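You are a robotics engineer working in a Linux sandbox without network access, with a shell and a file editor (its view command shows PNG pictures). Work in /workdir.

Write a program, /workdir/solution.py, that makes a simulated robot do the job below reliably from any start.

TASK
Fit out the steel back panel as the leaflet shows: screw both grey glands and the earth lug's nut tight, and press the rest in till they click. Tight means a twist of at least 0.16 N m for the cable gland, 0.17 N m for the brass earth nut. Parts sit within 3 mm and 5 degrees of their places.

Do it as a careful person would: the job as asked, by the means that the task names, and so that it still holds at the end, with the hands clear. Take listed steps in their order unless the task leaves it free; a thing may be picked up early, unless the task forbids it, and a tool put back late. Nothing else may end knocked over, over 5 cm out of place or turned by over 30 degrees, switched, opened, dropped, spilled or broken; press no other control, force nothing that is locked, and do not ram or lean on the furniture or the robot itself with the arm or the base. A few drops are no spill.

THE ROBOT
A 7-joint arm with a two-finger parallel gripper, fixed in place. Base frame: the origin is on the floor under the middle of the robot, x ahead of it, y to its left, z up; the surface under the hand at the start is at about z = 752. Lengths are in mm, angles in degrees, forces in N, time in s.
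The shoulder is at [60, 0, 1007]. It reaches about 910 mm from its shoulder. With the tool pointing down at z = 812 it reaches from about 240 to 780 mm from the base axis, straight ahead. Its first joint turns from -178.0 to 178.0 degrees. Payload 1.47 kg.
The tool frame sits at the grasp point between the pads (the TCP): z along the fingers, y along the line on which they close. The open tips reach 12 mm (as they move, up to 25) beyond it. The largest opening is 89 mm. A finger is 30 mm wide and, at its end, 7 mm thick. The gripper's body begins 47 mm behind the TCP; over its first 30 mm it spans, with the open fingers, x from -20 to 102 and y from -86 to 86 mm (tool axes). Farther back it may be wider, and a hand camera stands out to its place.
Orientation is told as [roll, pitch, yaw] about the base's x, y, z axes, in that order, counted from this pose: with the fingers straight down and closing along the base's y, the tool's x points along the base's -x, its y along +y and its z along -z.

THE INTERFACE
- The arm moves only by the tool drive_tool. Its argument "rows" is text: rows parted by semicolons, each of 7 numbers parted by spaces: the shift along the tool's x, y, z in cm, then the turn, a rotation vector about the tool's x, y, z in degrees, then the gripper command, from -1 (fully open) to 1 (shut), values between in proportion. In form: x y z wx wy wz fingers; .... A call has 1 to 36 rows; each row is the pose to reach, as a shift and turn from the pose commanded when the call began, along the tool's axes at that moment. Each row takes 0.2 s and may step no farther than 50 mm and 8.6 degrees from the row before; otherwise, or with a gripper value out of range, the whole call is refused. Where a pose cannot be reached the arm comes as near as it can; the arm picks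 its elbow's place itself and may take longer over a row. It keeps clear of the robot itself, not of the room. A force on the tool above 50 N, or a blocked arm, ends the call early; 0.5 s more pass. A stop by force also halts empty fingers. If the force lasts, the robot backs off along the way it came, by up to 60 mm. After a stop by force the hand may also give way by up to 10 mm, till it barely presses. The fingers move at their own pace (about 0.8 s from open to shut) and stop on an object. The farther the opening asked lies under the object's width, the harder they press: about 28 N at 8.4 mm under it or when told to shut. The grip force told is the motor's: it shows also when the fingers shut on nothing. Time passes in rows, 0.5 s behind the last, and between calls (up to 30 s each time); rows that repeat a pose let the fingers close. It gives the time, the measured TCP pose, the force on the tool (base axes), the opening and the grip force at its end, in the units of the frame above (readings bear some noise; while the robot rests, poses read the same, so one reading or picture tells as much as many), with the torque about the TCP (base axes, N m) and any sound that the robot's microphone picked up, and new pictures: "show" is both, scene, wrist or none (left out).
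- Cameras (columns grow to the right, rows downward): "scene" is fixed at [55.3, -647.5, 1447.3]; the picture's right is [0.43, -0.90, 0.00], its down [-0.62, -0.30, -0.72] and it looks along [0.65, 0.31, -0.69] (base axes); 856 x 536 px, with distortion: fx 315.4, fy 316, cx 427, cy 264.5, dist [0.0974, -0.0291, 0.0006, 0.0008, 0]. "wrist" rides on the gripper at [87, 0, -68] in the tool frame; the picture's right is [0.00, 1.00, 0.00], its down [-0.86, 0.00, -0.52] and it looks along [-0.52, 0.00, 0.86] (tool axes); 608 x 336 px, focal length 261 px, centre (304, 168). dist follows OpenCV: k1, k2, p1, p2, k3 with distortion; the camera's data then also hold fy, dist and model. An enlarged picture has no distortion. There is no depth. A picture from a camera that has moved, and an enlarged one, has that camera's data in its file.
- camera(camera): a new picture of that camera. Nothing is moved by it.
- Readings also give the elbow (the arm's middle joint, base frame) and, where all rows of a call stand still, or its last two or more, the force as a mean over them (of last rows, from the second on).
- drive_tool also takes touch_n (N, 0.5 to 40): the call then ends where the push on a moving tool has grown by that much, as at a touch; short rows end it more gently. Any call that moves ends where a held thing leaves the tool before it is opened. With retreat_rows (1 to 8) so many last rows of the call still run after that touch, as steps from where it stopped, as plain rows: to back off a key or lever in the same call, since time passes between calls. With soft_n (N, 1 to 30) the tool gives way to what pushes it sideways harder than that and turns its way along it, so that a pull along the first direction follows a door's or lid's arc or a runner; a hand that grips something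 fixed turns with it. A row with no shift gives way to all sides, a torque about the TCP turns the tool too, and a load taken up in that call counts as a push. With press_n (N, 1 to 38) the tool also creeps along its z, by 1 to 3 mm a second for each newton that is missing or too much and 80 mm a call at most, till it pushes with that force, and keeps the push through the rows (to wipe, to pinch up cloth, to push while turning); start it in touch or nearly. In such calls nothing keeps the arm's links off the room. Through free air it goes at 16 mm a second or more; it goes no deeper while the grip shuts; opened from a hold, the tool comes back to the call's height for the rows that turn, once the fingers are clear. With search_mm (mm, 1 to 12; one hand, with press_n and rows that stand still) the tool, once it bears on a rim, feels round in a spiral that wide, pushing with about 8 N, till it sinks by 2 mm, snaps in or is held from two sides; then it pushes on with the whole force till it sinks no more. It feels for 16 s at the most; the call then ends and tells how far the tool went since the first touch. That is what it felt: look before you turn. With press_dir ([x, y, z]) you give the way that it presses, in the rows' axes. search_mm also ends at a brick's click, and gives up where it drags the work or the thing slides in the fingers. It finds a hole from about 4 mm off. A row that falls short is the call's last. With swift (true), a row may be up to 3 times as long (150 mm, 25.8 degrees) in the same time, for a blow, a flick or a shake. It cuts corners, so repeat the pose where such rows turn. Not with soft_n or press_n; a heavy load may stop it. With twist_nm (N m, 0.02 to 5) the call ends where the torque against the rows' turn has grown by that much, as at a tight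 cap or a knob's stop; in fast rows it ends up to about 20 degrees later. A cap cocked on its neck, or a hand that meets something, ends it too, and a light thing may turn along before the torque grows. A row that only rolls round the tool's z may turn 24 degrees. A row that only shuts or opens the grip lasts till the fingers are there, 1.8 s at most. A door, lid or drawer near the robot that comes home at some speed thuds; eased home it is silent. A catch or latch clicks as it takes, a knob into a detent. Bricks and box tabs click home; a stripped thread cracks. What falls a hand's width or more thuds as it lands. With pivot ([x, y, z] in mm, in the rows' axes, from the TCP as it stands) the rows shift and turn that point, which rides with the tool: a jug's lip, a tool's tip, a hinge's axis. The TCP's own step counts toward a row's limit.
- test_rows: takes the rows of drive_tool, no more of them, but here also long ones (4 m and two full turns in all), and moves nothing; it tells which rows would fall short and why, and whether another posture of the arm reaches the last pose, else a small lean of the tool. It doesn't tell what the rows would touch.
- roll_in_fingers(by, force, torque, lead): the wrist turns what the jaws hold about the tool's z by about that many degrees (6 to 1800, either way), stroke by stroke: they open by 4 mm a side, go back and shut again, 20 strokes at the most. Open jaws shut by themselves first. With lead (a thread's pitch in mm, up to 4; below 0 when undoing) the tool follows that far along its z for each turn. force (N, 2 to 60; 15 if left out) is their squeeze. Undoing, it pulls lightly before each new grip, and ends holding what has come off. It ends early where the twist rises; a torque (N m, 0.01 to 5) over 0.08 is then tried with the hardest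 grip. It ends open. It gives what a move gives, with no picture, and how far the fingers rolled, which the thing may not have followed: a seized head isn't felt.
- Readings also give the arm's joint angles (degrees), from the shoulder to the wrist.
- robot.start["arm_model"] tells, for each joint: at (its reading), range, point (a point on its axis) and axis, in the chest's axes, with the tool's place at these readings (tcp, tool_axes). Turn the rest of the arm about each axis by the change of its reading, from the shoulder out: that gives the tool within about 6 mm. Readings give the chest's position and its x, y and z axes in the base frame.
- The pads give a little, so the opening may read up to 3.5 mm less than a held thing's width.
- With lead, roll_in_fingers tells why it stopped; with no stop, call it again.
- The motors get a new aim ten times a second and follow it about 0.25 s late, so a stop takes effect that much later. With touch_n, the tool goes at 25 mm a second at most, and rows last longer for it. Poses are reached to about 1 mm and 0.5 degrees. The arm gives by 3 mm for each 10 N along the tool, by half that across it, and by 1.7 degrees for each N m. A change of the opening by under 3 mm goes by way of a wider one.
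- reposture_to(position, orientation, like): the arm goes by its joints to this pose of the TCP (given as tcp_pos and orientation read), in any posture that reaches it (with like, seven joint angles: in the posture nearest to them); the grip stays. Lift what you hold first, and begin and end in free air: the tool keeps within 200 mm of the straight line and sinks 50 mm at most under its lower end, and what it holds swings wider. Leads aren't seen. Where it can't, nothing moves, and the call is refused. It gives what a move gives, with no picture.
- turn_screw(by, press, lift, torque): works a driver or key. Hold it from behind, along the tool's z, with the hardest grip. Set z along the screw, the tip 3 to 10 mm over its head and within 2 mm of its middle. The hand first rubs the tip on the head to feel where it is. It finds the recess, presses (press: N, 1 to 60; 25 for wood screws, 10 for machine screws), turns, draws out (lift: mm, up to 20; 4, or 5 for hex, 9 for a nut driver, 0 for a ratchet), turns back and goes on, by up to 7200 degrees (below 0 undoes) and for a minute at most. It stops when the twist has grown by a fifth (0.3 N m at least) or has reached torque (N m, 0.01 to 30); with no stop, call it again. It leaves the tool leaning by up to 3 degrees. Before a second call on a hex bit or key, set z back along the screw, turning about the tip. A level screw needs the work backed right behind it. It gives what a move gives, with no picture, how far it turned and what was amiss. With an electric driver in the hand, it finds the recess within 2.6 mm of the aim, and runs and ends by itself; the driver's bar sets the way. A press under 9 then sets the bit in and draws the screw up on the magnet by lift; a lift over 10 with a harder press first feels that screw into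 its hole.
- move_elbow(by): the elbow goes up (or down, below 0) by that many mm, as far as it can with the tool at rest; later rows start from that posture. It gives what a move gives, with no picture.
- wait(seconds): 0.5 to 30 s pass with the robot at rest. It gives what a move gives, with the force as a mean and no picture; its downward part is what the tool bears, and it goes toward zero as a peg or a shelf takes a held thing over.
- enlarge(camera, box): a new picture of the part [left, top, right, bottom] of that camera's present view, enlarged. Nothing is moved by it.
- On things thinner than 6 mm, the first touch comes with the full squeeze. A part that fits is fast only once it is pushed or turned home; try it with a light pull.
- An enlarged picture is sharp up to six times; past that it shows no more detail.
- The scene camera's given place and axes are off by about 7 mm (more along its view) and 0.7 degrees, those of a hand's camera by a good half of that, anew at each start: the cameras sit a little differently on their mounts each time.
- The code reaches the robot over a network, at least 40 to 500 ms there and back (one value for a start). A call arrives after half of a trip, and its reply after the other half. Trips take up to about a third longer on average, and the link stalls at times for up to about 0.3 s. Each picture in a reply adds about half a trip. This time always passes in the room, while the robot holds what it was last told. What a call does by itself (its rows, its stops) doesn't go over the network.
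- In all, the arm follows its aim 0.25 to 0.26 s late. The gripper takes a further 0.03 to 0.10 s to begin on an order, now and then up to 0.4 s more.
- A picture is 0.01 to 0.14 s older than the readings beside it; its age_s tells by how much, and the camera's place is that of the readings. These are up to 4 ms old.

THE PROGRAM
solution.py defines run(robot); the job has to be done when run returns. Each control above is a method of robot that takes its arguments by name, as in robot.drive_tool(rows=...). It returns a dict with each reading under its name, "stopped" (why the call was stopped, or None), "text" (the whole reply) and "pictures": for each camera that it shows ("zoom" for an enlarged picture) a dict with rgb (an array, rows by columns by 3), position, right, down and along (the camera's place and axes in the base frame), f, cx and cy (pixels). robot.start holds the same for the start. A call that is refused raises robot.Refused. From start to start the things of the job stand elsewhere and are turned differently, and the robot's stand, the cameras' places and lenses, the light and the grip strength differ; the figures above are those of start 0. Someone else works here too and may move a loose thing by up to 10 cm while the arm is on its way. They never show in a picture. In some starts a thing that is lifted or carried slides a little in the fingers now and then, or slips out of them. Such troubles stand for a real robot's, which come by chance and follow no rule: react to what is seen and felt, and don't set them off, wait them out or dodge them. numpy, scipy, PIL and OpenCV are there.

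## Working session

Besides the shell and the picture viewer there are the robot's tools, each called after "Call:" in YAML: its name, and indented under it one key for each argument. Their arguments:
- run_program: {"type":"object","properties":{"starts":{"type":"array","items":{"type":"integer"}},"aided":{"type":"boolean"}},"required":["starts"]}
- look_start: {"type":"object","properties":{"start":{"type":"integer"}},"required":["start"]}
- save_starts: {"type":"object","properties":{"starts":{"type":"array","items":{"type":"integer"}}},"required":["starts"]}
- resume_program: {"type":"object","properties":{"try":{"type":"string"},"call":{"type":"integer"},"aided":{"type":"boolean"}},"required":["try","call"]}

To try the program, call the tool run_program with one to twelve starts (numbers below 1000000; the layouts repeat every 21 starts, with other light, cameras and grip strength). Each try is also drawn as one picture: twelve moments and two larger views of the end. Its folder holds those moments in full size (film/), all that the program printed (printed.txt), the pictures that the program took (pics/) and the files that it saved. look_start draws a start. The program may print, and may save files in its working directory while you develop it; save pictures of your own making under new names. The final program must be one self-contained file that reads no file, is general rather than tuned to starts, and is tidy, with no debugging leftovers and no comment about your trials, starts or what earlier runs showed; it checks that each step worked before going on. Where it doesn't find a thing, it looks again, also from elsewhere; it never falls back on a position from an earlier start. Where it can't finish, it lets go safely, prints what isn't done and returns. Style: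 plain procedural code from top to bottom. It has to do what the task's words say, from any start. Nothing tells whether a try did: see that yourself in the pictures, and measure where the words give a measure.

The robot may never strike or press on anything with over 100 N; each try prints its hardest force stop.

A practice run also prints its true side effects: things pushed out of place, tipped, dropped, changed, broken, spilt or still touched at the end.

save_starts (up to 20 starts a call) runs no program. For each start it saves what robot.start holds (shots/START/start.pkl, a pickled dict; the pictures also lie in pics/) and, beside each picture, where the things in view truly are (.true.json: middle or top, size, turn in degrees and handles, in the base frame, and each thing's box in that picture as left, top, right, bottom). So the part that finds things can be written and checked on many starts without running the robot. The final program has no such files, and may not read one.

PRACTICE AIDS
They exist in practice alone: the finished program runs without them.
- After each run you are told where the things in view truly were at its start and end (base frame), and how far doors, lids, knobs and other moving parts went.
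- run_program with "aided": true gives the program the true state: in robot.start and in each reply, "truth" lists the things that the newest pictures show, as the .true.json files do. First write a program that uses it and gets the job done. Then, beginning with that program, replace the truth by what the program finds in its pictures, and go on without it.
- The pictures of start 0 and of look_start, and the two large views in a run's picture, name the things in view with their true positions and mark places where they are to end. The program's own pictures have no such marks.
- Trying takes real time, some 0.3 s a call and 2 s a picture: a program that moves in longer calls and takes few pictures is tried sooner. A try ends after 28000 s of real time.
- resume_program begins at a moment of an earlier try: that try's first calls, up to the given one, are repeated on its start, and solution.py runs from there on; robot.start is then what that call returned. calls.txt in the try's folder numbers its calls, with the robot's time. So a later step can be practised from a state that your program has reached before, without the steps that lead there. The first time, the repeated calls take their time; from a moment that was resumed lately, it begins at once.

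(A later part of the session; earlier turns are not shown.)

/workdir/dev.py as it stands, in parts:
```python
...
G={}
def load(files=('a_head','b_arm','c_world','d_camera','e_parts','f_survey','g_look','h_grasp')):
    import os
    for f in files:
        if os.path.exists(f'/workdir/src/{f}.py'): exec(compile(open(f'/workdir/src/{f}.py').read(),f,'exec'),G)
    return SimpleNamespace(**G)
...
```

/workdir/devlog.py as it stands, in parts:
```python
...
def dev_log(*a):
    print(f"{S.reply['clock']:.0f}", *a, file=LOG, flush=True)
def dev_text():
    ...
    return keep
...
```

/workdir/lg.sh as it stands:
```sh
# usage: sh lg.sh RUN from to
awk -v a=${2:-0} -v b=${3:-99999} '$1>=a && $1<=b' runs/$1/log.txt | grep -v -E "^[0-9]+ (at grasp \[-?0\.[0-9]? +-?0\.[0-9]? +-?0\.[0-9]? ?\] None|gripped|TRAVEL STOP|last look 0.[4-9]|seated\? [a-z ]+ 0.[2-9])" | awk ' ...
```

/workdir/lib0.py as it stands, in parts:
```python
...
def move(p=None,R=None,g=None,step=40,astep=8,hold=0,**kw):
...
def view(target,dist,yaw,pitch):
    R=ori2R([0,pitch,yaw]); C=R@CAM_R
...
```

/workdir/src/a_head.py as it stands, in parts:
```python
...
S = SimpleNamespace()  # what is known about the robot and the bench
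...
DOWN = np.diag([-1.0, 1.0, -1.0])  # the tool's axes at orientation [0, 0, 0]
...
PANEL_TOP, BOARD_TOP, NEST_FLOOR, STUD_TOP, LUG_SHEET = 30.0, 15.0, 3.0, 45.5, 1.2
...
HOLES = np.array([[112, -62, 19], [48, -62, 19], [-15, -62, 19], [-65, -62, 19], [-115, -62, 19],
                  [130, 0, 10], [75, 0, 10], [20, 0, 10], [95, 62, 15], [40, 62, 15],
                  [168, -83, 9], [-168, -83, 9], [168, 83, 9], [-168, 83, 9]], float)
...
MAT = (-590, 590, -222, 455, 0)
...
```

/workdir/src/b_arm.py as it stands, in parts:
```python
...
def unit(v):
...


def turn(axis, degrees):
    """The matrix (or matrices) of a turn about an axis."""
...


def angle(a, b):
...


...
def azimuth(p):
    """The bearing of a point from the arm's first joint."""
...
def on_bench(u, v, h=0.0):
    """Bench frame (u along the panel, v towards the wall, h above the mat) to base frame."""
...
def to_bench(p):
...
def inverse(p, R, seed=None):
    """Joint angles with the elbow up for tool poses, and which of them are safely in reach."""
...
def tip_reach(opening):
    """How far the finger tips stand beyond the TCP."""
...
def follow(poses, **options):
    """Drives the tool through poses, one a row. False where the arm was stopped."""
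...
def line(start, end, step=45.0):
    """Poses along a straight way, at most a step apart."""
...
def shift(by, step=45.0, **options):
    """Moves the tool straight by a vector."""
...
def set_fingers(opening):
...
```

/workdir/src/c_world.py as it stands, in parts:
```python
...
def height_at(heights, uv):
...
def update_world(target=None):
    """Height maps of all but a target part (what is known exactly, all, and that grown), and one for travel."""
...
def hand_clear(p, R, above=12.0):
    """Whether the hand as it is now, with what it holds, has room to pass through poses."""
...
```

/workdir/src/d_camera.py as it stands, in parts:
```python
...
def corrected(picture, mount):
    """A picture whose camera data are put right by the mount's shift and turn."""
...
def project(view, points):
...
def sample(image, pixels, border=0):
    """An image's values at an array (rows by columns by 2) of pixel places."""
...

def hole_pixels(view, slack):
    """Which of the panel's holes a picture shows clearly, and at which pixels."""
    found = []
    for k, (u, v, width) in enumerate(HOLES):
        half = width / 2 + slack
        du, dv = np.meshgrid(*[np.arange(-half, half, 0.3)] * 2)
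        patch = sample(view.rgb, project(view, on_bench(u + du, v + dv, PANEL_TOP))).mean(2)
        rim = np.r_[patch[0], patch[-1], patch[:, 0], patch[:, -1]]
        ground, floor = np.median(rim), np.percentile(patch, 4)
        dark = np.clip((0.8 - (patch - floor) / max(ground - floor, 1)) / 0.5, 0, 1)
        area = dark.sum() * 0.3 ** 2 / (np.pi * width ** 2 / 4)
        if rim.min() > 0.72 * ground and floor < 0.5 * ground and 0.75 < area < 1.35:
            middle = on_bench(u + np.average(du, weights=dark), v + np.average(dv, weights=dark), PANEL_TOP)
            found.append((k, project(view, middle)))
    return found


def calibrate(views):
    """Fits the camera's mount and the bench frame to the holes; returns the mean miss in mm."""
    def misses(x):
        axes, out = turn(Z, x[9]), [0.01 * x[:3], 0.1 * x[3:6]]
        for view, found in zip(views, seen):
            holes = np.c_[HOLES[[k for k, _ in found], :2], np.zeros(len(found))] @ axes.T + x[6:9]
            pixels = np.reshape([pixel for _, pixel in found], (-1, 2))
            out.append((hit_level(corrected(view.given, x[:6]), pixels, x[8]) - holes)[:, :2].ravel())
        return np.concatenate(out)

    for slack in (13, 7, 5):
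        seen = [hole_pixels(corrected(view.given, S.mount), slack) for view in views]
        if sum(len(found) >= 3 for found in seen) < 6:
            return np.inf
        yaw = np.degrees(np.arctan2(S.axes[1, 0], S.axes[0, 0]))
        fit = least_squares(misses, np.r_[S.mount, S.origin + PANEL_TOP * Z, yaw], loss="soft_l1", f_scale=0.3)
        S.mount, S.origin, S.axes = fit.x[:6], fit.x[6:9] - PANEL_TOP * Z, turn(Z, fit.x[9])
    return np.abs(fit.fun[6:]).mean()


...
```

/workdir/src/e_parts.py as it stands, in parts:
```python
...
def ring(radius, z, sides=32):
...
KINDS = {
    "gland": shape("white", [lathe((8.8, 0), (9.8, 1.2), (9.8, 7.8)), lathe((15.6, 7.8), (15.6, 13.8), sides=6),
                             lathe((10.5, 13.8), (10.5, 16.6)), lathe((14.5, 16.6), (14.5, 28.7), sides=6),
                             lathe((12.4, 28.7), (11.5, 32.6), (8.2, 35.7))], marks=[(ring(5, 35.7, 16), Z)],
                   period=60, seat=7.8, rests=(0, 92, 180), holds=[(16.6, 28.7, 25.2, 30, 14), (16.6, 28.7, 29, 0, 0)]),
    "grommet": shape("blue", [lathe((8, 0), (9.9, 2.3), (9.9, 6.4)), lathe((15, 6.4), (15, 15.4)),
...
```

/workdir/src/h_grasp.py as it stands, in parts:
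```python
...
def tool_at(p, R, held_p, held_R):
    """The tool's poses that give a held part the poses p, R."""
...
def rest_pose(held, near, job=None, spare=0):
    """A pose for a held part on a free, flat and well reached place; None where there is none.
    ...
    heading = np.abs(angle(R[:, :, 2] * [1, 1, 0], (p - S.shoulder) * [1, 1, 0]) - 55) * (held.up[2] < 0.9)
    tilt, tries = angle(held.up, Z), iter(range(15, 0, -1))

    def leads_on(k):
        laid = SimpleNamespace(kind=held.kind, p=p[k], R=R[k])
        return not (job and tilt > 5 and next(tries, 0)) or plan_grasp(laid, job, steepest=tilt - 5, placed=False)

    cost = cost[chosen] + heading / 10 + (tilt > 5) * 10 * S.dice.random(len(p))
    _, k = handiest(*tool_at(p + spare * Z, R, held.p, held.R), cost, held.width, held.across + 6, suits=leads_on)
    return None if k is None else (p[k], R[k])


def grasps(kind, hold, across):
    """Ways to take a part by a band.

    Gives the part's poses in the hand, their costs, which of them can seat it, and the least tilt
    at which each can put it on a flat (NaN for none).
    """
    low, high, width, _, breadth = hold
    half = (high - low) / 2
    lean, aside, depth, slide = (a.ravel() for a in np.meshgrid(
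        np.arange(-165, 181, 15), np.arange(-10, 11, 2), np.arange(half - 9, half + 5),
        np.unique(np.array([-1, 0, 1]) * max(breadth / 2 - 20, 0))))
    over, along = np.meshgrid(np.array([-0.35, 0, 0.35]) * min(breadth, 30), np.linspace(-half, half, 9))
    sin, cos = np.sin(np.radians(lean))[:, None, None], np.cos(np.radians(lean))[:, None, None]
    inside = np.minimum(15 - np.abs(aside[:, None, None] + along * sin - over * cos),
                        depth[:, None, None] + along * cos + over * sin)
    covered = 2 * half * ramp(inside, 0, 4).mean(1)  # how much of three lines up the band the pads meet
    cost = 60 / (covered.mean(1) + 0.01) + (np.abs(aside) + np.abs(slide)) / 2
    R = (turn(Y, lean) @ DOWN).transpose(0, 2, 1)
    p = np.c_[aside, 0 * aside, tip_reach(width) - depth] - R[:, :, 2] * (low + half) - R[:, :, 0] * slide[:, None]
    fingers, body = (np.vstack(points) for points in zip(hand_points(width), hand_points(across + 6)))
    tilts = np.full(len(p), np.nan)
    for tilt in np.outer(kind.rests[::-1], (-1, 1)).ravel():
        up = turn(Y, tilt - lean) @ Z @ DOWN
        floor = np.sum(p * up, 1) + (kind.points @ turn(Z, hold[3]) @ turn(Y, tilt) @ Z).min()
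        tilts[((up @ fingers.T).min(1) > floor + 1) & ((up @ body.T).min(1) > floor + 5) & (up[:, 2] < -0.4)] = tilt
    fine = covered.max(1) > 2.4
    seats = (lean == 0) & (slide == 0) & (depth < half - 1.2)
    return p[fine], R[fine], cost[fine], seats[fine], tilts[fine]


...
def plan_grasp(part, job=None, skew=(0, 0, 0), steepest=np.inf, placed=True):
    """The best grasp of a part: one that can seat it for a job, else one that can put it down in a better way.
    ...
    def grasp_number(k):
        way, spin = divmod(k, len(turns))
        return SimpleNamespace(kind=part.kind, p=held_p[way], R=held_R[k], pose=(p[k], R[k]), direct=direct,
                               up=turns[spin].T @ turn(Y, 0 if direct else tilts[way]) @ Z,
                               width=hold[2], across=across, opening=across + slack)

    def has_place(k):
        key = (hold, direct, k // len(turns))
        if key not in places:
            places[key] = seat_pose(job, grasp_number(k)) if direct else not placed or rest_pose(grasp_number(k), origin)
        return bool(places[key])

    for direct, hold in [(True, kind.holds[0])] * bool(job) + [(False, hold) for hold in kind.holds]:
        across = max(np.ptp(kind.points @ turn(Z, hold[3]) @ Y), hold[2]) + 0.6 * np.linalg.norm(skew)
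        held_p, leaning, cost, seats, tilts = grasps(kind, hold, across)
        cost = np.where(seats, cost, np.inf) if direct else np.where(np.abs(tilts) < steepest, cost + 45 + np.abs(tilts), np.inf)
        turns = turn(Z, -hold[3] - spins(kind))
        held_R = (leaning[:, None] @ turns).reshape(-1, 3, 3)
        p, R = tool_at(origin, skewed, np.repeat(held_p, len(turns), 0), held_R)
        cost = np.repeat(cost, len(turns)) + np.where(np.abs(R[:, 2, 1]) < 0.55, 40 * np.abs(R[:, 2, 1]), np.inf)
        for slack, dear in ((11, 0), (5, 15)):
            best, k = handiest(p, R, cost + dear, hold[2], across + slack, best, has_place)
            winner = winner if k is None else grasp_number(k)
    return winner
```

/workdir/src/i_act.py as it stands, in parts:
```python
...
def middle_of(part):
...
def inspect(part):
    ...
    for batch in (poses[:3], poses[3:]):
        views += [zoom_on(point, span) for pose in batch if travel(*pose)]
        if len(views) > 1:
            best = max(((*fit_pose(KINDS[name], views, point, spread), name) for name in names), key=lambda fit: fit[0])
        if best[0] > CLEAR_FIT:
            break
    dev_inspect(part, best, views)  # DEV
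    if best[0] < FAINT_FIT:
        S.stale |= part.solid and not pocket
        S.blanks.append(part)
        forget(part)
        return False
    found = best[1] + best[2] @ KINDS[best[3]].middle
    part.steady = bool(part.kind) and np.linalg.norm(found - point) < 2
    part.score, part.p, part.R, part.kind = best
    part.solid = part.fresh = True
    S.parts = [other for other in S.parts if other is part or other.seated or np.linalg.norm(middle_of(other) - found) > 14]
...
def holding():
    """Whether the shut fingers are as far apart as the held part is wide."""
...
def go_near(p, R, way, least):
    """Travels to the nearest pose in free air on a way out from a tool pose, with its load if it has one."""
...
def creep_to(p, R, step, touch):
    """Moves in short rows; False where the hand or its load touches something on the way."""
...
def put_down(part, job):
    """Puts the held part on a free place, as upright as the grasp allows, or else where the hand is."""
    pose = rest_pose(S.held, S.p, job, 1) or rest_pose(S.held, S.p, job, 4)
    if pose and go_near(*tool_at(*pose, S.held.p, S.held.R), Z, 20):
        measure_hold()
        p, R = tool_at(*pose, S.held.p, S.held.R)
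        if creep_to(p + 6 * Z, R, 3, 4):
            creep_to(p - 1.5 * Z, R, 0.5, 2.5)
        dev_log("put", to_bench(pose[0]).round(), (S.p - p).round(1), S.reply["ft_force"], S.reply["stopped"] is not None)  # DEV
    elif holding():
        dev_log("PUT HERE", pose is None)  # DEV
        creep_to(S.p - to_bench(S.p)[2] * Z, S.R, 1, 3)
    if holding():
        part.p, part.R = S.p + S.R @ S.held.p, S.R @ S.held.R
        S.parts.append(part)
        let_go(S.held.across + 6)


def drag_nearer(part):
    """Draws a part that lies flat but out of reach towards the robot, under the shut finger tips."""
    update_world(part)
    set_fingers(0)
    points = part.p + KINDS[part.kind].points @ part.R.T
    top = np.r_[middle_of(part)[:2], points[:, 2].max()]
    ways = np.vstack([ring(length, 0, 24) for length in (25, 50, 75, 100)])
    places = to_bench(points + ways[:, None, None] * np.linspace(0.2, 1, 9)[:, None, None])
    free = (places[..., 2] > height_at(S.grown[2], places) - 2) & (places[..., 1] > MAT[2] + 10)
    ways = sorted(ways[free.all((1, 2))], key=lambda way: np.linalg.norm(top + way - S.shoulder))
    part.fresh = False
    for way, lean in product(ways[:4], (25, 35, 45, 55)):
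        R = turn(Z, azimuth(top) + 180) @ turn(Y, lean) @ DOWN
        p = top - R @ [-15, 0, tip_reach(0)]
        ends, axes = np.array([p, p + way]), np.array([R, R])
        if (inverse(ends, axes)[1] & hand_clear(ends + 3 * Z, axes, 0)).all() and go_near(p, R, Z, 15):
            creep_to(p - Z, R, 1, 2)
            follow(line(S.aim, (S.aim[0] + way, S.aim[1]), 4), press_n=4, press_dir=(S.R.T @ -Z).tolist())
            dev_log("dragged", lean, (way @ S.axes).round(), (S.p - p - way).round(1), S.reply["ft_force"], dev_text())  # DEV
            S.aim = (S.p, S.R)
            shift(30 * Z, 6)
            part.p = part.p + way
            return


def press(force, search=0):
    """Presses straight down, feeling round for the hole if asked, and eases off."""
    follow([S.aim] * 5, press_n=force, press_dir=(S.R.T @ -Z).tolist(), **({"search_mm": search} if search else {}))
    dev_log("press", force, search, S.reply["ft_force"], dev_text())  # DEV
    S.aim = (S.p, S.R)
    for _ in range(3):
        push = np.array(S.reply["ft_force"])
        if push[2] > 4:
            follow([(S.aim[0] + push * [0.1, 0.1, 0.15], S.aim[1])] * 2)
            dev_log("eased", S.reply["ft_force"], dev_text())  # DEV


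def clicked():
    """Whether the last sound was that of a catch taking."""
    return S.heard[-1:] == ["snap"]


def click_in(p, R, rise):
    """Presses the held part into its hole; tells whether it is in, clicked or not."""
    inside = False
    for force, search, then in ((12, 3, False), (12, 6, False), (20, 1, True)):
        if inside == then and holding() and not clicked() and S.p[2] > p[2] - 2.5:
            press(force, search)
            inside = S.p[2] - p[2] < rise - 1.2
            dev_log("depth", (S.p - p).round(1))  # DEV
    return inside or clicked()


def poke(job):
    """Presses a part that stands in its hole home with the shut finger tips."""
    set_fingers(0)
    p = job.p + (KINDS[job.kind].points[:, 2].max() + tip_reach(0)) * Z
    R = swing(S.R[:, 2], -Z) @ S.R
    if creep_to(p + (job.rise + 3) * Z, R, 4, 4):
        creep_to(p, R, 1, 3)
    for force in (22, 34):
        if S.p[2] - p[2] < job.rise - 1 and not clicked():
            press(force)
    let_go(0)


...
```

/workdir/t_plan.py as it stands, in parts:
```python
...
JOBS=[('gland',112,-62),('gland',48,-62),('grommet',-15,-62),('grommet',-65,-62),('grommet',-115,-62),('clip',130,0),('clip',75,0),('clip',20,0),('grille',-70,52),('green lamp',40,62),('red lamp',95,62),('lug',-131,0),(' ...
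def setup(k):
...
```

```bash
cd /workdir; sh lg.sh 021_start14 | head -24; echo; sh lg.sh 021_start9 | grep -v -E "at grasp .* None|^[0-9]+ (hold 0.[4-9])" | tail -n +18; for k in 3 4 18; do echo; sh lg.sh 021_start$k | grep -E "REFUSED|press|eased|depth|DONE|cal|roll|lamp"; done
```

```text
42 cal 0.17 [12, 11, 7, 10, 6, 9, 11, 9, 9] [ 0.87 2.27 0.89 -0.1 0.28 -0.65] [424.5 301. 739.6]
42 origin [424.51 300.95 739.55] mount [ 0.87 2.27 0.89 -0.1 0.28 -0.65] yaw 180.03
88 SURVEY black:1.49/59@-490,-64 black:1.34/44@-330,84 blue:1.10/30@-210,164 blue:1.10/32@-144,154 white:1.07/28@-22,158 blue:1.06/30@-260,-30 red:0.9
111 inspect black 1.49 -> grille 0.72 [-495. -73.2 9. ] t0 3 e[-0.9 0.9 0.5] t0
160 inspect white 0.68 -> clip -0.08 [-503.8 -131. 11.4] t9 5 no truth
160 --- grasp grille None
204 dragged 35 [ 37. -65. 0.] [ 0.4 0.1 -3.1] [0.9, 0.4, 3.8] []
243 SURVEY black:1.48/57@-460,-132 black:1.34/44@-334,84 blue:1.11/31@-210,164 blue:1.10/31@-144,154 white:1.07/28@-22,158 blue:1.06/29@-260,-30 black
267 inspect black 1.48 -> grille 0.75 [-460. -134.3 8.8] t0 3 e[-0.1 0.9 0.3] t0
315 inspect white 0.47 -> clip -0.14 [-521.8 -137.9 11.1] t48 5 no truth
315 --- grasp grille None
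358 dragged 25 [ 6. 24. 0.] [-0.6 0.5 -1.5] [-1.8, -0.2, 5.0] []
396 SURVEY black:1.48/57@-452,-106 black:1.34/44@-332,84 blue:1.10/30@-210,164 blue:1.10/31@-144,154 blue:1.08/28@-258,-30 white:1.07/28@-22,158 black
418 inspect black 1.48 -> grille 0.75 [-454.1 -112.2 9.3] t0 3 e[0. 1. 0.9] t0
457 inspect white 0.48 -> clip 0.00 [-471.4 -144.6 11.6] t30 5 no truth
457 --- grasp grille None
498 dragged 25 [ -0. -25. 0.] [ 0.4 1.4 -2.3] [0.1, 1.3, 4.1] []
536 SURVEY black:1.48/57@-458,-138 black:1.34/44@-330,84 blue:1.10/30@-210,164 blue:1.10/30@-144,154 white:1.07/28@-22,158 blue:1.06/29@-260,-30 white
562 inspect black 1.48 -> grille 0.76 [-454.5 -132.6 9. ] t0 3 e[-0.3 0.4 0.6] t0
562 --- grasp grille None
604 dragged 25 [ 6. -24. 0.] [ 0.6 0.3 -17.4] [1.2, 0.6, 2.4] []
636 inspect black 0.76 -> grille -0.04 [-461.8 -146.6 8.3] t1 5 no truth
682 SURVEY black:1.49/58@-520,-130 black:1.34/44@-328,84 blue:1.11/31@-144,154 blue:1.10/30@-210,164 white:1.08/28@-22,158 blue:1.05/28@-260,-30 black
705 inspect black 1.49 -> grille 0.76 [-524.5 -143.6 8.9] t0 3 e[-0.4 0.3 0.5] t0

300 DONE buffer ['snap']
312 inspect black 0.92 -> buffer 0.61 [-227.6 134.1 11. ] t42 3 e[-0.1 0.4 -0.3] t42
312 --- grasp buffer direct False lean 60 tool 21 x -12 open 37 rest 0
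349 put [470. -52. 0.] [-0.2 0.2 3.8] [-0.1, 0.2, 1.7] True
366 inspect black 0.61 -> buffer 0.62 [469.9 -53.4 10.6] t3 3 e[-0.1 0.1 0.3] t0
366 --- grasp buffer direct True lean 0 tool 0 x 0 open 37 rest 0
399 press 12 3 [-0.1, -0.4, 1.3] ['went[-0.5, 0.1, -1.1]', 'heard: snap', sank
399 depth [ 0.2 -0.3 -0.9]
402 DONE buffer ['snap']
414 inspect black 0.90 -> buffer 0.68 [-64.5 160.2 10.7] t179 3 e[-0.1 0.4 -0.6] t180
414 --- grasp buffer direct False lean 180 tool 0 x 4 open 37 rest 180
462 put [500. -72. 20.] [-1. -0.1 0.1] [-0.2, 0.6, 0.3] True
475 inspect black 0.68 -> buffer 0.70 [499.9 -73.1 10.6] t179 3 e[-0.7 0.1 -0.6] t180
475 --- grasp buffer direct False lean 180 tool 0 x -0 open 37 rest 180
517 put [ 480. -102. 20.] [ 1. -1.5 0. ] [0.0, 0.0, 0.7] True
529 inspect black 0.70 -> buffer 0.71 [ 481.1 -100.8 10.6] t179 3 e[-0.5 -0.1 -0.6] t180
529 --- grasp buffer direct False lean 180 tool 0 x -0 open 37 rest 180
570 put [ 460. -132. 20.] [1. 0.1 0. ] [0.5, -0.1, 0.0] True
583 inspect black 0.71 -> buffer 0.69 [ 460.8 -131.6 10.8] t179 3 e[-0.2 0.2 -0.5] t180
583 --- grasp buffer direct False lean 180 tool 0 x -0 open 37 rest 180
626 put [470. -62. 20.] [-0.3 -0.4 0.2] [-0.1, -0.7, -0.8] True
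640 inspect black 0.69 -> buffer 0.70 [470.4 -62.3 10.7] t179 3 e[ 0. 0.6 -0.6] t180
640 --- grasp buffer direct False lean 180 tool 0 x -0 open 37 rest 180
684 put [ 510. -122. 20.] [-0.4 0. -0.2] [-0.5, 0.4, 0.2] True
697 inspect black 0.70 -> buffer 0.71 [ 510.1 -123.1 10.5] t179 3 e[-0.8 -0.1 -0.8] t180
697 --- grasp buffer direct False lean 180 tool 0 x -0 open 37 rest 180
744 put [480. -62. 20.] [-0.6 0.4 0.1] [-0.2, -1.4, 0.2] True
756 inspect black 0.71 -> buffer 0.67 [479.6 -63.2 10.5] t179 3 e[-0.9 0.4 -0.8] t180
756 --- grasp buffer direct False lean 180 tool 0 x -0 open 37 rest 180
802 put [480. -62. 20.] [ 0.2 -1.3 0.2] [0.4, 0.3, -0.5] True
815 inspect black 0.67 -> buffer 0.69 [480.3 -62. 10.6] t179 3 no truth
815 --- grasp buffer direct False lean 180 tool 0 x -0 open 37 rest 180
864 put [500. -92. 20.] [0.2 0.1 0.1] [0.7, -1.1, 0.4] True
878 inspect black 0.69 -> buffer 0.70 [499.2 -92. 10.7] t180 3 e[-0.6 -0.2 -0.6] t180
878 --- grasp buffer direct False lean 180 tool 0 x -0 open 37 rest 180
923 put [470. -72. 20.] [ 0. 0.2 -0.1] [-0.8, -0.4, 0.8] True
935 inspect black 0.70 -> buffer 0.65 [468.8 -72.3 10.6] t179 3 e[ 0.1 0.2 -0.7] t180
935 --- grasp buffer direct False lean 180 tool 0 x -0 open 37 rest 180
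980 put [510. -72. 20.] [-0.1 0.1 -0.3] [1.0, 1.6, -0.2] True
993 inspect black 0.65 -> buffer 0.70 [511.4 -73.4 10.5] t179 3 e[-0.1 0.6 -0.8] t180
993 --- grasp buffer direct False lean 180 tool 0 x -0 open 37 rest 180
1036 put [ 510. -122. 20.] [-0.4 0.4 -0.2] [-1.0, -0.6, 1.1] True
1049 inspect black 0.70 -> buffer 0.70 [ 510.1 -122.6 10.6] t179 3 e[-0.2 -0.1 -0.7] t180
1049 --- grasp buffer direct False lean 180 tool 0 x -0 open 37 rest 180
1093 put [ 510. -122. 20.] [0.9 1.1 0.4] [0.1, -0.2, 1.0] True
1106 inspect black 0.70 -> buffer 0.68 [ 508.5 -121. 10.6] t179 3 no truth
1106 --- grasp buffer direct False lean 180 tool 0 x -0 open 37 rest 180
1147 put [510. -62. 20.] [ 1.1 -1.2 -0.1] [-0.2, 0.7, 0.3] True
1162 inspect black 0.68 -> buffer 0.71 [510.6 -60.8 10.7] t179 3 no truth
1162 --- grasp buffer direct False lean 180 tool 0 x -0 open 37 rest 180
1209 put [530. -92. 20.] [ 1.1 -0.1 -0.2] [0.2, 0.0, 1.0] True
1222 inspect black 0.71 -> buffer 0.71 [530.2 -92.2 10.6] t179 3 e[-0.8 -0.2 -0.6] t180
1222 --- grasp buffer direct False lean 180 tool 0 x -0 open 37 rest 180
1271 put [ 480. -102. 20.] [-0.4 -0.6 0.1] [-0.1, 0.2, 0.9] True
1284 inspect black 0.71 -> buffer 0.71 [ 480.7 -103.6 10.5] t179 3 no truth
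1284 --- grasp buffer direct False lean 180 tool 0 x -0 open 37 rest 180
1325 put [480. -62. 20.] [-0.6 -0.1 -0.2] [-0.4, -0.6, 0.0] True
1337 inspect black 0.71 -> buffer 0.70 [480. -62.9 10.6] t179 3 e[-0.5 0. -0.7] t180
1337 --- grasp buffer direct False lean 180 tool 0 x -0 open 37 rest 180
1381 put [480. -62. 20.] [1.2 1. 0.2] [0.3, -0.1, -0.4] False
1394 inspect black 0.70 -> buffer 0.70 [477.7 -61.9 10.7] t179 3 no truth
1394 --- grasp buffer direct False lean 180 tool 0 x -0 open 37 rest 180
1430 put [480. -62. 20.] [-1.1 -0.6 -0.3] [-0.4, -0.1, 0.7] True
1442 inspect black 0.70 -> buffer 0.70 [479.9 -63. 10.6] t179 3 e[-0.7 0.1 -0.7] t180
1442 --- grasp buffer direct False lean 180 tool 0 x -0 open 37 rest 180
1484 put [ 470. -112. 20.] [-0.4 0.5 0.1] [-0.6, 0.0, -0.1] True
1497 inspect black 0.70 -> buffer 0.70 [ 468.8 -112.3 10.6] t179 3 e[ 0. 0.2 -0.7] t180
1497 --- grasp buffer direct False lean 180 tool 0 x -0 open 37 rest 180
1540 put [540. -92. 20.] [0. 1.4 0.1] [-0.3, 0.5, -0.3] True
1545 heard ['snap'] cpu 447

40 cal 0.081 [11, 12, 11, 10, 6, 7, 12, 11, 9] [ 3.97 1.47 3.53 -0.24 0.09 0.02] [ 425.4 -100.8 739.7]
263 press 12 3 [-0.1, -0.2, 2.1] ['went[-1.3, 1.1, -6.4]', sank
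263 depth [-1. 0.9 -0.5]
280 press 20 1 [2.4, -3.1, 7.3] ['went[-0.4, -0.1, -0.3]']
281 eased [0.4, -1.1, 6.0] []
282 eased [3.0, -1.9, 5.7] []
283 eased [3.6, -2.7, 3.5] []
283 depth [-1.2 1. -1.2]
295 press 22 0 [-9.9, 5.7, 21.6] ['heard: snap']
296 eased [-6.9, 3.4, 17.6] []
297 eased [-3.0, 2.5, 11.9] []
298 eased [-2.1, 0.4, 8.0] []
301 DONE buffer ['snap']
347 press 12 3 [-0.4, 0.6, 1.1] ['went[0.1, -0.3, -0.8]', 'heard: snap', sank
347 depth [ 0.5 0.5 -1. ]
351 DONE buffer ['snap']
401 press 12 3 [-0.1, -1.2, 0.5] ['went[-0.1, 1.8, -7.3]', sank
401 depth [-0.2 0.6 -1.6]
403 press 20 1 [-0.4, 0.0, 1.7] ['went[0.1, -0.1, 0.6]', sank
403 depth [-0.1 0.7 -1.2]
415 press 22 0 [-6.6, 5.3, 22.3] ['heard: snap']
416 eased [-2.1, 3.1, 14.6] []
417 eased [-2.1, -0.9, 7.7] []
418 eased [0.9, -0.7, 6.1] []
420 DONE buffer ['snap']
470 press 12 3 [0.5, -0.5, 1.2] ['went[0.2, 0.0, -0.8]', 'heard: snap', sank
470 depth [ 0.1 0.4 -0.5]
473 DONE buffer ['snap']

40 cal 0.197 [11, 12, 8, 9, 7, 12, 11, 9, 11] [-1.65 -2.12 -0.88 -0.23 0.07 0.17] [525.1 49. 739.9]
215 press 12 3 [-1.0, 0.4, 0.6] ['went[-0.4, 0.4, -4.8]', 'heard: snap', sank
215 depth [-0.1 1.1 -0.5]
219 DONE grommet ['snap']
269 press 12 3 [0.0, -0.9, 0.1] ['went[-0.2, 0.3, -0.8]', 'heard: snap', sank
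269 depth [-0.5 0.8 -1. ]
273 DONE grommet ['snap']
316 press 12 3 [-0.5, 0.1, 1.0] ['went[-0.4, 0.0, -5.0]', 'heard: snap', sank
316 depth [-0.3 0.3 -0.8]
320 DONE grommet ['snap']
330 inspect red 0.55 -> red lamp 0.66 [ 5.8 -170.5 14.2] t180 3 e[-0.4 -0.6 0.1] t180
330 --- grasp red lamp direct False lean 150 tool 30 x -6 open 34 rest 90
353 REFUSED [-12. -14. -0. 158. 39. 50. 49.] [ -71. 22. 0. 130. 91. 55. -147.]
385 inspect red 0.66 -> red lamp 0.68 [ 462.1 -142.3 11.5] t91 3 e[ 0.3 -1. 0.4] t90
385 --- grasp red lamp direct False lean 60 tool 30 x -2 open 34 rest 0
441 inspect red 0.68 -> red lamp 0.71 [ 460.4 -131.9 15.3] t1 3 e[ 0.7 -0.3 1.2] t0
441 --- grasp red lamp direct True lean 0 tool 0 x 0 open 34 rest 0
479 press 12 3 [0.0, 0.6, 1.1] ['went[0.1, 0.4, -0.7]', 'heard: snap', sank
479 depth [ 0.9 1. -1. ]
482 DONE red lamp ['snap']

53 cal inf [2, 0, 5, 0, 0, 0, 0, 0, 6] [0. 0. 0. 0. 0. 0.] [514.3 151.8 733.7]
109 cal inf [0, 0, 1, 0, 0, 0, 0, 0, 0] [0. 0. 0. 0. 0. 0.] [515.9 158.6 733.1]
163 cal 0.109 [12, 13, 10, 7, 10, 5, 9, 10, 9] [ 2.28 -5.52 -6.28 0.31 -0.32 0.31] [524.4 149.7 739.5]
363 press 12 3 [-0.1, 1.0, 0.2] ['went[0.2, -0.2, -0.8]', 'heard: snap', sank
363 depth [ 0.5 0. -0.8]
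367 DONE grommet ['snap']
427 press 12 3 [0.3, 0.7, -0.2] ['went[0.1, 0.3, -0.8]', 'heard: snap', sank
427 depth [ 0. -0. -0.9]
431 DONE grommet ['snap']
483 press 12 3 [0.8, -0.3, -0.4] ['went[-0.5, -0.3, -4.8]', 'heard: snap', sank
483 depth [-0.2 -0.4 -1. ]
487 DONE grommet ['snap']
633 roll [112. -61.5 66.7] ['fingers rolled: 1050.0', 'strokes: 7']
654 roll [112. -61.6 66.7] ['fingers rolled: 21.0', 'strokes: 2', 'TORQUE']
666 roll [111.9 -61.3 66.7] ['fingers rolled: 1.0', 'strokes: 2', 'TORQUE']
670 DONE gland []
```

```bash
cd /workdir && python3 - <<'EOF'
def sub(f, a, b, n=1):
    p=f'src/{f}.py'; s=open(p).read(); assert s.count(a)==n,(f,a,s.count(a)); open(p,'w').write(s.replace(a,b))
s=open('src/i_act.py').read()
a=s.index('def drag_nearer'); b=s.index('def clicked')
s=s[:a]+'''def drag_nearer(part):
    """Slides and turns a part under the finger tips, so that it lies nearer and points at the robot."""
    update_world(part)
    kind, part.fresh = KINDS[part.kind], False
    points = (kind.points - kind.middle) @ part.R.T
    top = middle_of(part) + points[:, 2].max() * Z
    set_fingers(max(np.ptp(kind.points[:, 0]) - 30, 0))
    moves = []
    for way, spin in product(np.vstack([ring(length, 0, 16) for length in (15, 40, 70)]), (0, -20, 20, -40, 40)):
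        shares = np.linspace(0.25, 1, 7)
        swept = to_bench(middle_of(part) + shares[:, None, None] * way + points @ turn(Z, -spin * shares))
        if (swept[..., 2] > height_at(S.grown[1], swept) - 2).all() and swept[..., 1].min() > MAT[2] + 10:
            out = (top + way - S.shoulder) * [1, 1, 0]
            moves.append((np.linalg.norm(out) - 150 * abs(unit(out) @ turn(Z, spin) @ part.R[:, 0]), way, spin))
    for (_, way, spin), lean in product(sorted(moves, key=lambda move: move[0])[:8], (25, 35, 45, 55)):
        R = turn(Z, azimuth(top) + 180 + spin * np.array([-0.7, 0.3])) @ turn(Y, lean) @ DOWN
        p = [top, top + way] - R @ [-15, 0, tip_reach(S.opening)]
        if (inverse(p, R)[1] & hand_clear(p + 3 * Z, R, 0)).all() and go_near(p[0], R[0], Z, 15):
            if not creep_to(p[0] - 3 * Z, R[0], 1, 2):
                end = (S.aim[0] + p[1] - p[0], R[1])
                follow(line(S.aim, end, 2.5), press_n=4, press_dir=(S.R.T @ -Z).tolist())
                dev_log("dragged", lean, spin, (way @ S.axes).round(), (S.p - p[1]).round(1), S.reply["ft_force"], dev_text())  # DEV
                part.R = turn(Z, spin) @ part.R
                part.p = top + way - points[:, 2].max() * Z - part.R @ kind.middle
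            shift(30 * Z, 6)
            return


def press(force, search=0):
    """Presses straight down; with a search it feels round for the hole and ends with the push eased."""
    follow([S.aim] * 5, press_n=force, press_dir=(S.R.T @ -Z).tolist(), **({"search_mm": search} if search else {}))
    dev_log("press", force, search, S.reply["ft_force"], dev_text())  # DEV
    push = np.array(S.reply["ft_force"])
    if search and push[2] > 4:
        follow([(S.aim[0] + push * [0.15, 0.15, 0.25], S.aim[1])] * 2)
        dev_log("eased", S.reply["ft_force"], dev_text())  # DEV


'''+s[b:]
a=s.index('def click_in'); b=s.index('def poke')
s=s[:a]+'''def click_in(p, R, rise):
    """Presses the held part into its hole; tells whether it is in, clicked or not."""
    for search in (3, 6):
        press(14, search)
        dev_log("depth", (S.p - p).round(1))  # DEV
        if clicked() or not holding() or S.p[2] - p[2] < rise - 1.2:
            return clicked() or holding()
    return False


'''+s[b:]
open('src/i_act.py','w').write(s)
sub('i_act','S.stale |= part.solid and not pocket','S.stale |= bool(part.kind) or (part.score > 0.8 and not pocket)')

# drops
sub('h_grasp','''    tilts = np.full(len(p), np.nan)
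''','''    tilts, falls = np.full((2, len(p)), np.nan)
''')
sub('h_grasp','''        tilts[((up @ fingers.T).min(1) > floor + 1) & ((up @ body.T).min(1) > floor + 5) & (up[:, 2] < -0.4)] = tilt
''','''        fall = np.maximum(floor + np.maximum(1 - (up @ fingers.T).min(1), 5 - (up @ body.T).min(1)), 0)
        suits = (fall <= 8 * (abs(tilt) == 90)) & (up[:, 2] < -0.4)
        tilts[suits], falls[suits] = tilt, fall[suits]
''')
sub('h_grasp','seats[fine], tilts[fine]','seats[fine], tilts[fine], falls[fine]')
sub('h_grasp','''and the least tilt
    at which each can put it on a flat (NaN for none).''','''the least tilt
    at which each can put it on a flat (NaN for none), and how far above the flat the fingers leave it.''')
sub('h_grasp','held_p, leaning, cost, seats, tilts = grasps','held_p, leaning, cost, seats, tilts, falls = grasps')
sub('h_grasp','''        cost = np.where(seats, cost, np.inf) if direct else np.where(np.abs(tilts) < steepest, cost + 45 + np.abs(tilts), np.inf)
''','''        if not direct:
            cost += 45 + np.abs(tilts) + 6 * falls
        cost[~(seats if direct else np.abs(tilts) < steepest)] = np.inf
''')
sub('h_grasp','''turn(Y, 0 if direct else tilts[way]) @ Z,
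''','''turn(Y, 0 if direct else tilts[way]) @ Z, fall=0 if direct else falls[way],
''')
sub('h_grasp','tool_at(p + spare * Z, R, held.p, held.R), cost','tool_at(p + (held.fall + spare) * Z, R, held.p, held.R), cost')
sub('i_act','''        if creep_to(p + 6 * Z, R, 3, 4):''','''        if creep_to(p + (S.held.fall + 6) * Z, R, 3, 4):''')

# hole pattern alignment
sub('d_camera','''def hole_pixels(view, slack):
    """Which of the panel's holes a picture shows clearly, and at which pixels."""
    found = []
    for k, (u, v, width) in enumerate(HOLES):
''','''def pattern_shift(view):
    """How far along u and v the panel's holes show from where they are expected."""
    u, v = np.meshgrid(np.arange(-215.0, 216), np.arange(-130.0, 131))
    grey = sample(view.rgb, project(view, on_bench(u, v, PANEL_TOP))).mean(2).astype(np.float32)
    ground = cv2.morphologyEx(grey, cv2.MORPH_CLOSE, np.ones((27, 27), np.uint8))
    pattern = sum(np.hypot(u - a, v - b) < width / 2 for a, b, width in HOLES)[30:-30, 30:-30]
    match = cv2.matchTemplate((ground - grey) / (ground + 30), np.float32(pattern), cv2.TM_CCORR)
    return np.array(cv2.minMaxLoc(match)[3]) - 30


def hole_pixels(view, slack):
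    """Which of the panel's holes a picture shows clearly, and at which pixels."""
    found = []
    for k, (u, v, width) in enumerate(HOLES + [*pattern_shift(view), 0]):
''')
sub('d_camera','for slack in (13, 7, 5):','for slack in (9, 6, 5):')
EOF
cat > t_cal.py <<'EOF'
import numpy as np,dev,pickle,glob
M=dev.load(); S=M.S
for f in glob.glob('runs/*/cal_*.pkl'):
    views,(S.mount,S.origin,S.axes)=pickle.load(open(f,'rb'))
    V=[M.corrected(v,S.mount) for v in views]
    print(f,[M.pattern_shift(v).tolist() for v in V],[len(M.hole_pixels(v,9)) for v in V])
    print(M.calibrate(V),S.mount.round(2),S.origin.round(2))
EOF
python3 t_cal.py
cat > t_up.py <<'EOF'
import numpy as np,dev,time
from t_plan import *
setup(11)
for kind in ('buffer','nut','clip','red lamp','gland','grommet','grille'):
    K=M.KINDS[kind]; R=M.turn(M.Y,180); top=K.points[:,2].max()
    part=N(kind=kind,p=M.on_bench(470,-60,top),R=R,solid=True,seated=False); S.parts=[part]; M.update_world(part)
    job=N(kind=kind,p=M.on_bench(*[j[1:] for j in JOBS if j[0]==kind][0],30-K.seat if kind!='nut' else 31.2)); s=kind; t=time.time()
    for it in range(4):
        g=M.plan_grasp(part,job)
        if g is None: s+=' NONE'; break
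        s+=f" [lean {M.angle(g.R[:,2],-M.Z):.0f} tool {M.angle(g.pose[1][:,2],-M.Z):.0f} x{(g.p+g.R@K.middle)[0]:.0f} fall {g.fall:.1f}"
        if g.direct: s+=' direct]'; break
        part.p,part.R=M.rest_pose(g,part.p,job); s+=f" ->{M.angle(g.up,M.Z):.0f} at {M.to_bench(part.p).round()}]"
    print(s,round(time.time()-t))
EOF
python3 t_up.py
```

```text
runs/021_start18/cal_53.pkl [[6, -2], [-3, 20], [-2, 6], [-7, 17], [14, 6], [7, 4], [14, 11], [-11, 8], [0, 5]] [12, 12, 10, 7, 10, 4, 9, 10, 9]
0.12290824424959607 [ 2.01 -5.5  -6.03  0.32 -0.28  0.32] [524.34 149.58 739.37]
runs/021_start18/cal_109.pkl [[14, -5], [3, 19], [5, 5], [0, 16], [21, 4], [13, 2], [22, 9], [-4, 7], [7, 4]] [11, 12, 10, 6, 10, 4, 9, 10, 9]
0.11648378000337213 [ 2.08 -5.44 -6.33  0.33 -0.29  0.27] [524.39 149.62 739.6 ]
buffer [lean 120 tool 60 x-6 fall 1.6 ->90 at [ 450. -129.   13.]] [lean 90 tool 0 x-8 fall 0.0 ->42 at [ 462. -139.    3.]] [lean 0 tool 42 x-2 fall 0.0 direct] 7
nut [lean 180 tool 0 x-0 fall 0.0 ->180 at [460. -92.  19.]] [lean 180 tool 0 x-0 fall 0.0 ->180 at [ 460. -132.   19.]] [lean 180 tool 0 x-0 fall 0.0 ->180 at [ 460. -132.   19.]] [lean 180 tool 0 x-0 fall 0.0 ->180 at [ 490. -152.   19.]] 36
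clip [lean 150 tool 30 x-2 fall 1.2 ->90 at [ 460. -143.   12.]] [lean 60 tool 30 x-5 fall 0.0 ->0 at [ 460. -142.    0.]] [lean 0 tool 0 x0 fall 0.0 direct] 3
red lamp [lean 150 tool 30 x-6 fall 0.0 ->90 at [ 480. -166.   11.]] [lean 60 tool 30 x-2 fall 0.0 ->0 at [ 470. -142.    0.]] [lean 0 tool 0 x0 fall 0.0 direct] 3
gland [lean 150 tool 30 x-4 fall 0.0 ->92 at [ 470. -160.   16.]] [lean 60 tool 30 x-4 fall 0.0 ->0 at [ 470. -142.    0.]] [lean 0 tool 0 x0 fall 0.0 direct] 3
grommet [lean 150 tool 30 x-1 fall 0.0 ->90 at [ 470. -154.   15.]] [lean 60 tool 30 x-5 fall 0.0 ->0 at [ 470. -142.    0.]] [lean 0 tool 0 x0 fall 0.0 direct] 2
grille [lean 150 tool 30 x0 fall 0.0 ->90 at [ 488. -150.   47.]] [lean 60 tool 30 x-9 fall 0.0 ->0 at [ 490. -152.    0.]] [lean 0 tool 0 x0 fall 0.0 direct] 5
```

```bash
cd /workdir && ls && wc -l src/*.py && cat mk.sh && cat src/x_jobs.py 2>/dev/null || cat x_jobs.py
```

```text
ba0.py
cal0.npy
dev.py
devlog.py
e1.py
handv.py
last.sh
lg.sh
lib0.py
lint.py
m2.py
memmon.sh
mk.sh
mont.py
mos.py
ortho.py
ov.py
pics
runs
shots
sidev.py
solution.py
src
src_v019
start0
t_all.py
t_cal.py
t_det.py
t_diff.py
t_diff2.py
t_edge.py
t_fit.py
t_g16.py
t_list.py
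t_plan.py
t_ref.py
t_shape.py
t_up.py
tile.py
v_close.py
viz
x_err.py
x_jobs.py
   60 src/a_head.py
  159 src/b_arm.py
  170 src/c_world.py
  218 src/d_camera.py
   87 src/e_parts.py
  129 src/f_survey.py
  150 src/g_look.py
  177 src/h_grasp.py
  314 src/i_act.py
  125 src/j_job.py
 1589 total
cd /workdir; cat $(ls src/[a-z]_*.py) $1 > solution.py
def dev_jobs(jobs):
    x = S.origin[:2].round(-1).tolist()
    if x == [420, 300]: return [j for j in jobs if j.kind == "grille"]
    if x == [570, 200] or x == [580, 200]: return [j for j in jobs if j.kind == "buffer"]
    if x == [430, -100] or x == [420, -100]: return [j for j in jobs if j.kind == "buffer"]
    if x == [530, 50] or x == [520, 50]: return [j for j in jobs if j.kind in ("grommet", "red lamp")]
    return [j for j in jobs if j.kind in ("grommet",)] + jobs[:1]
```

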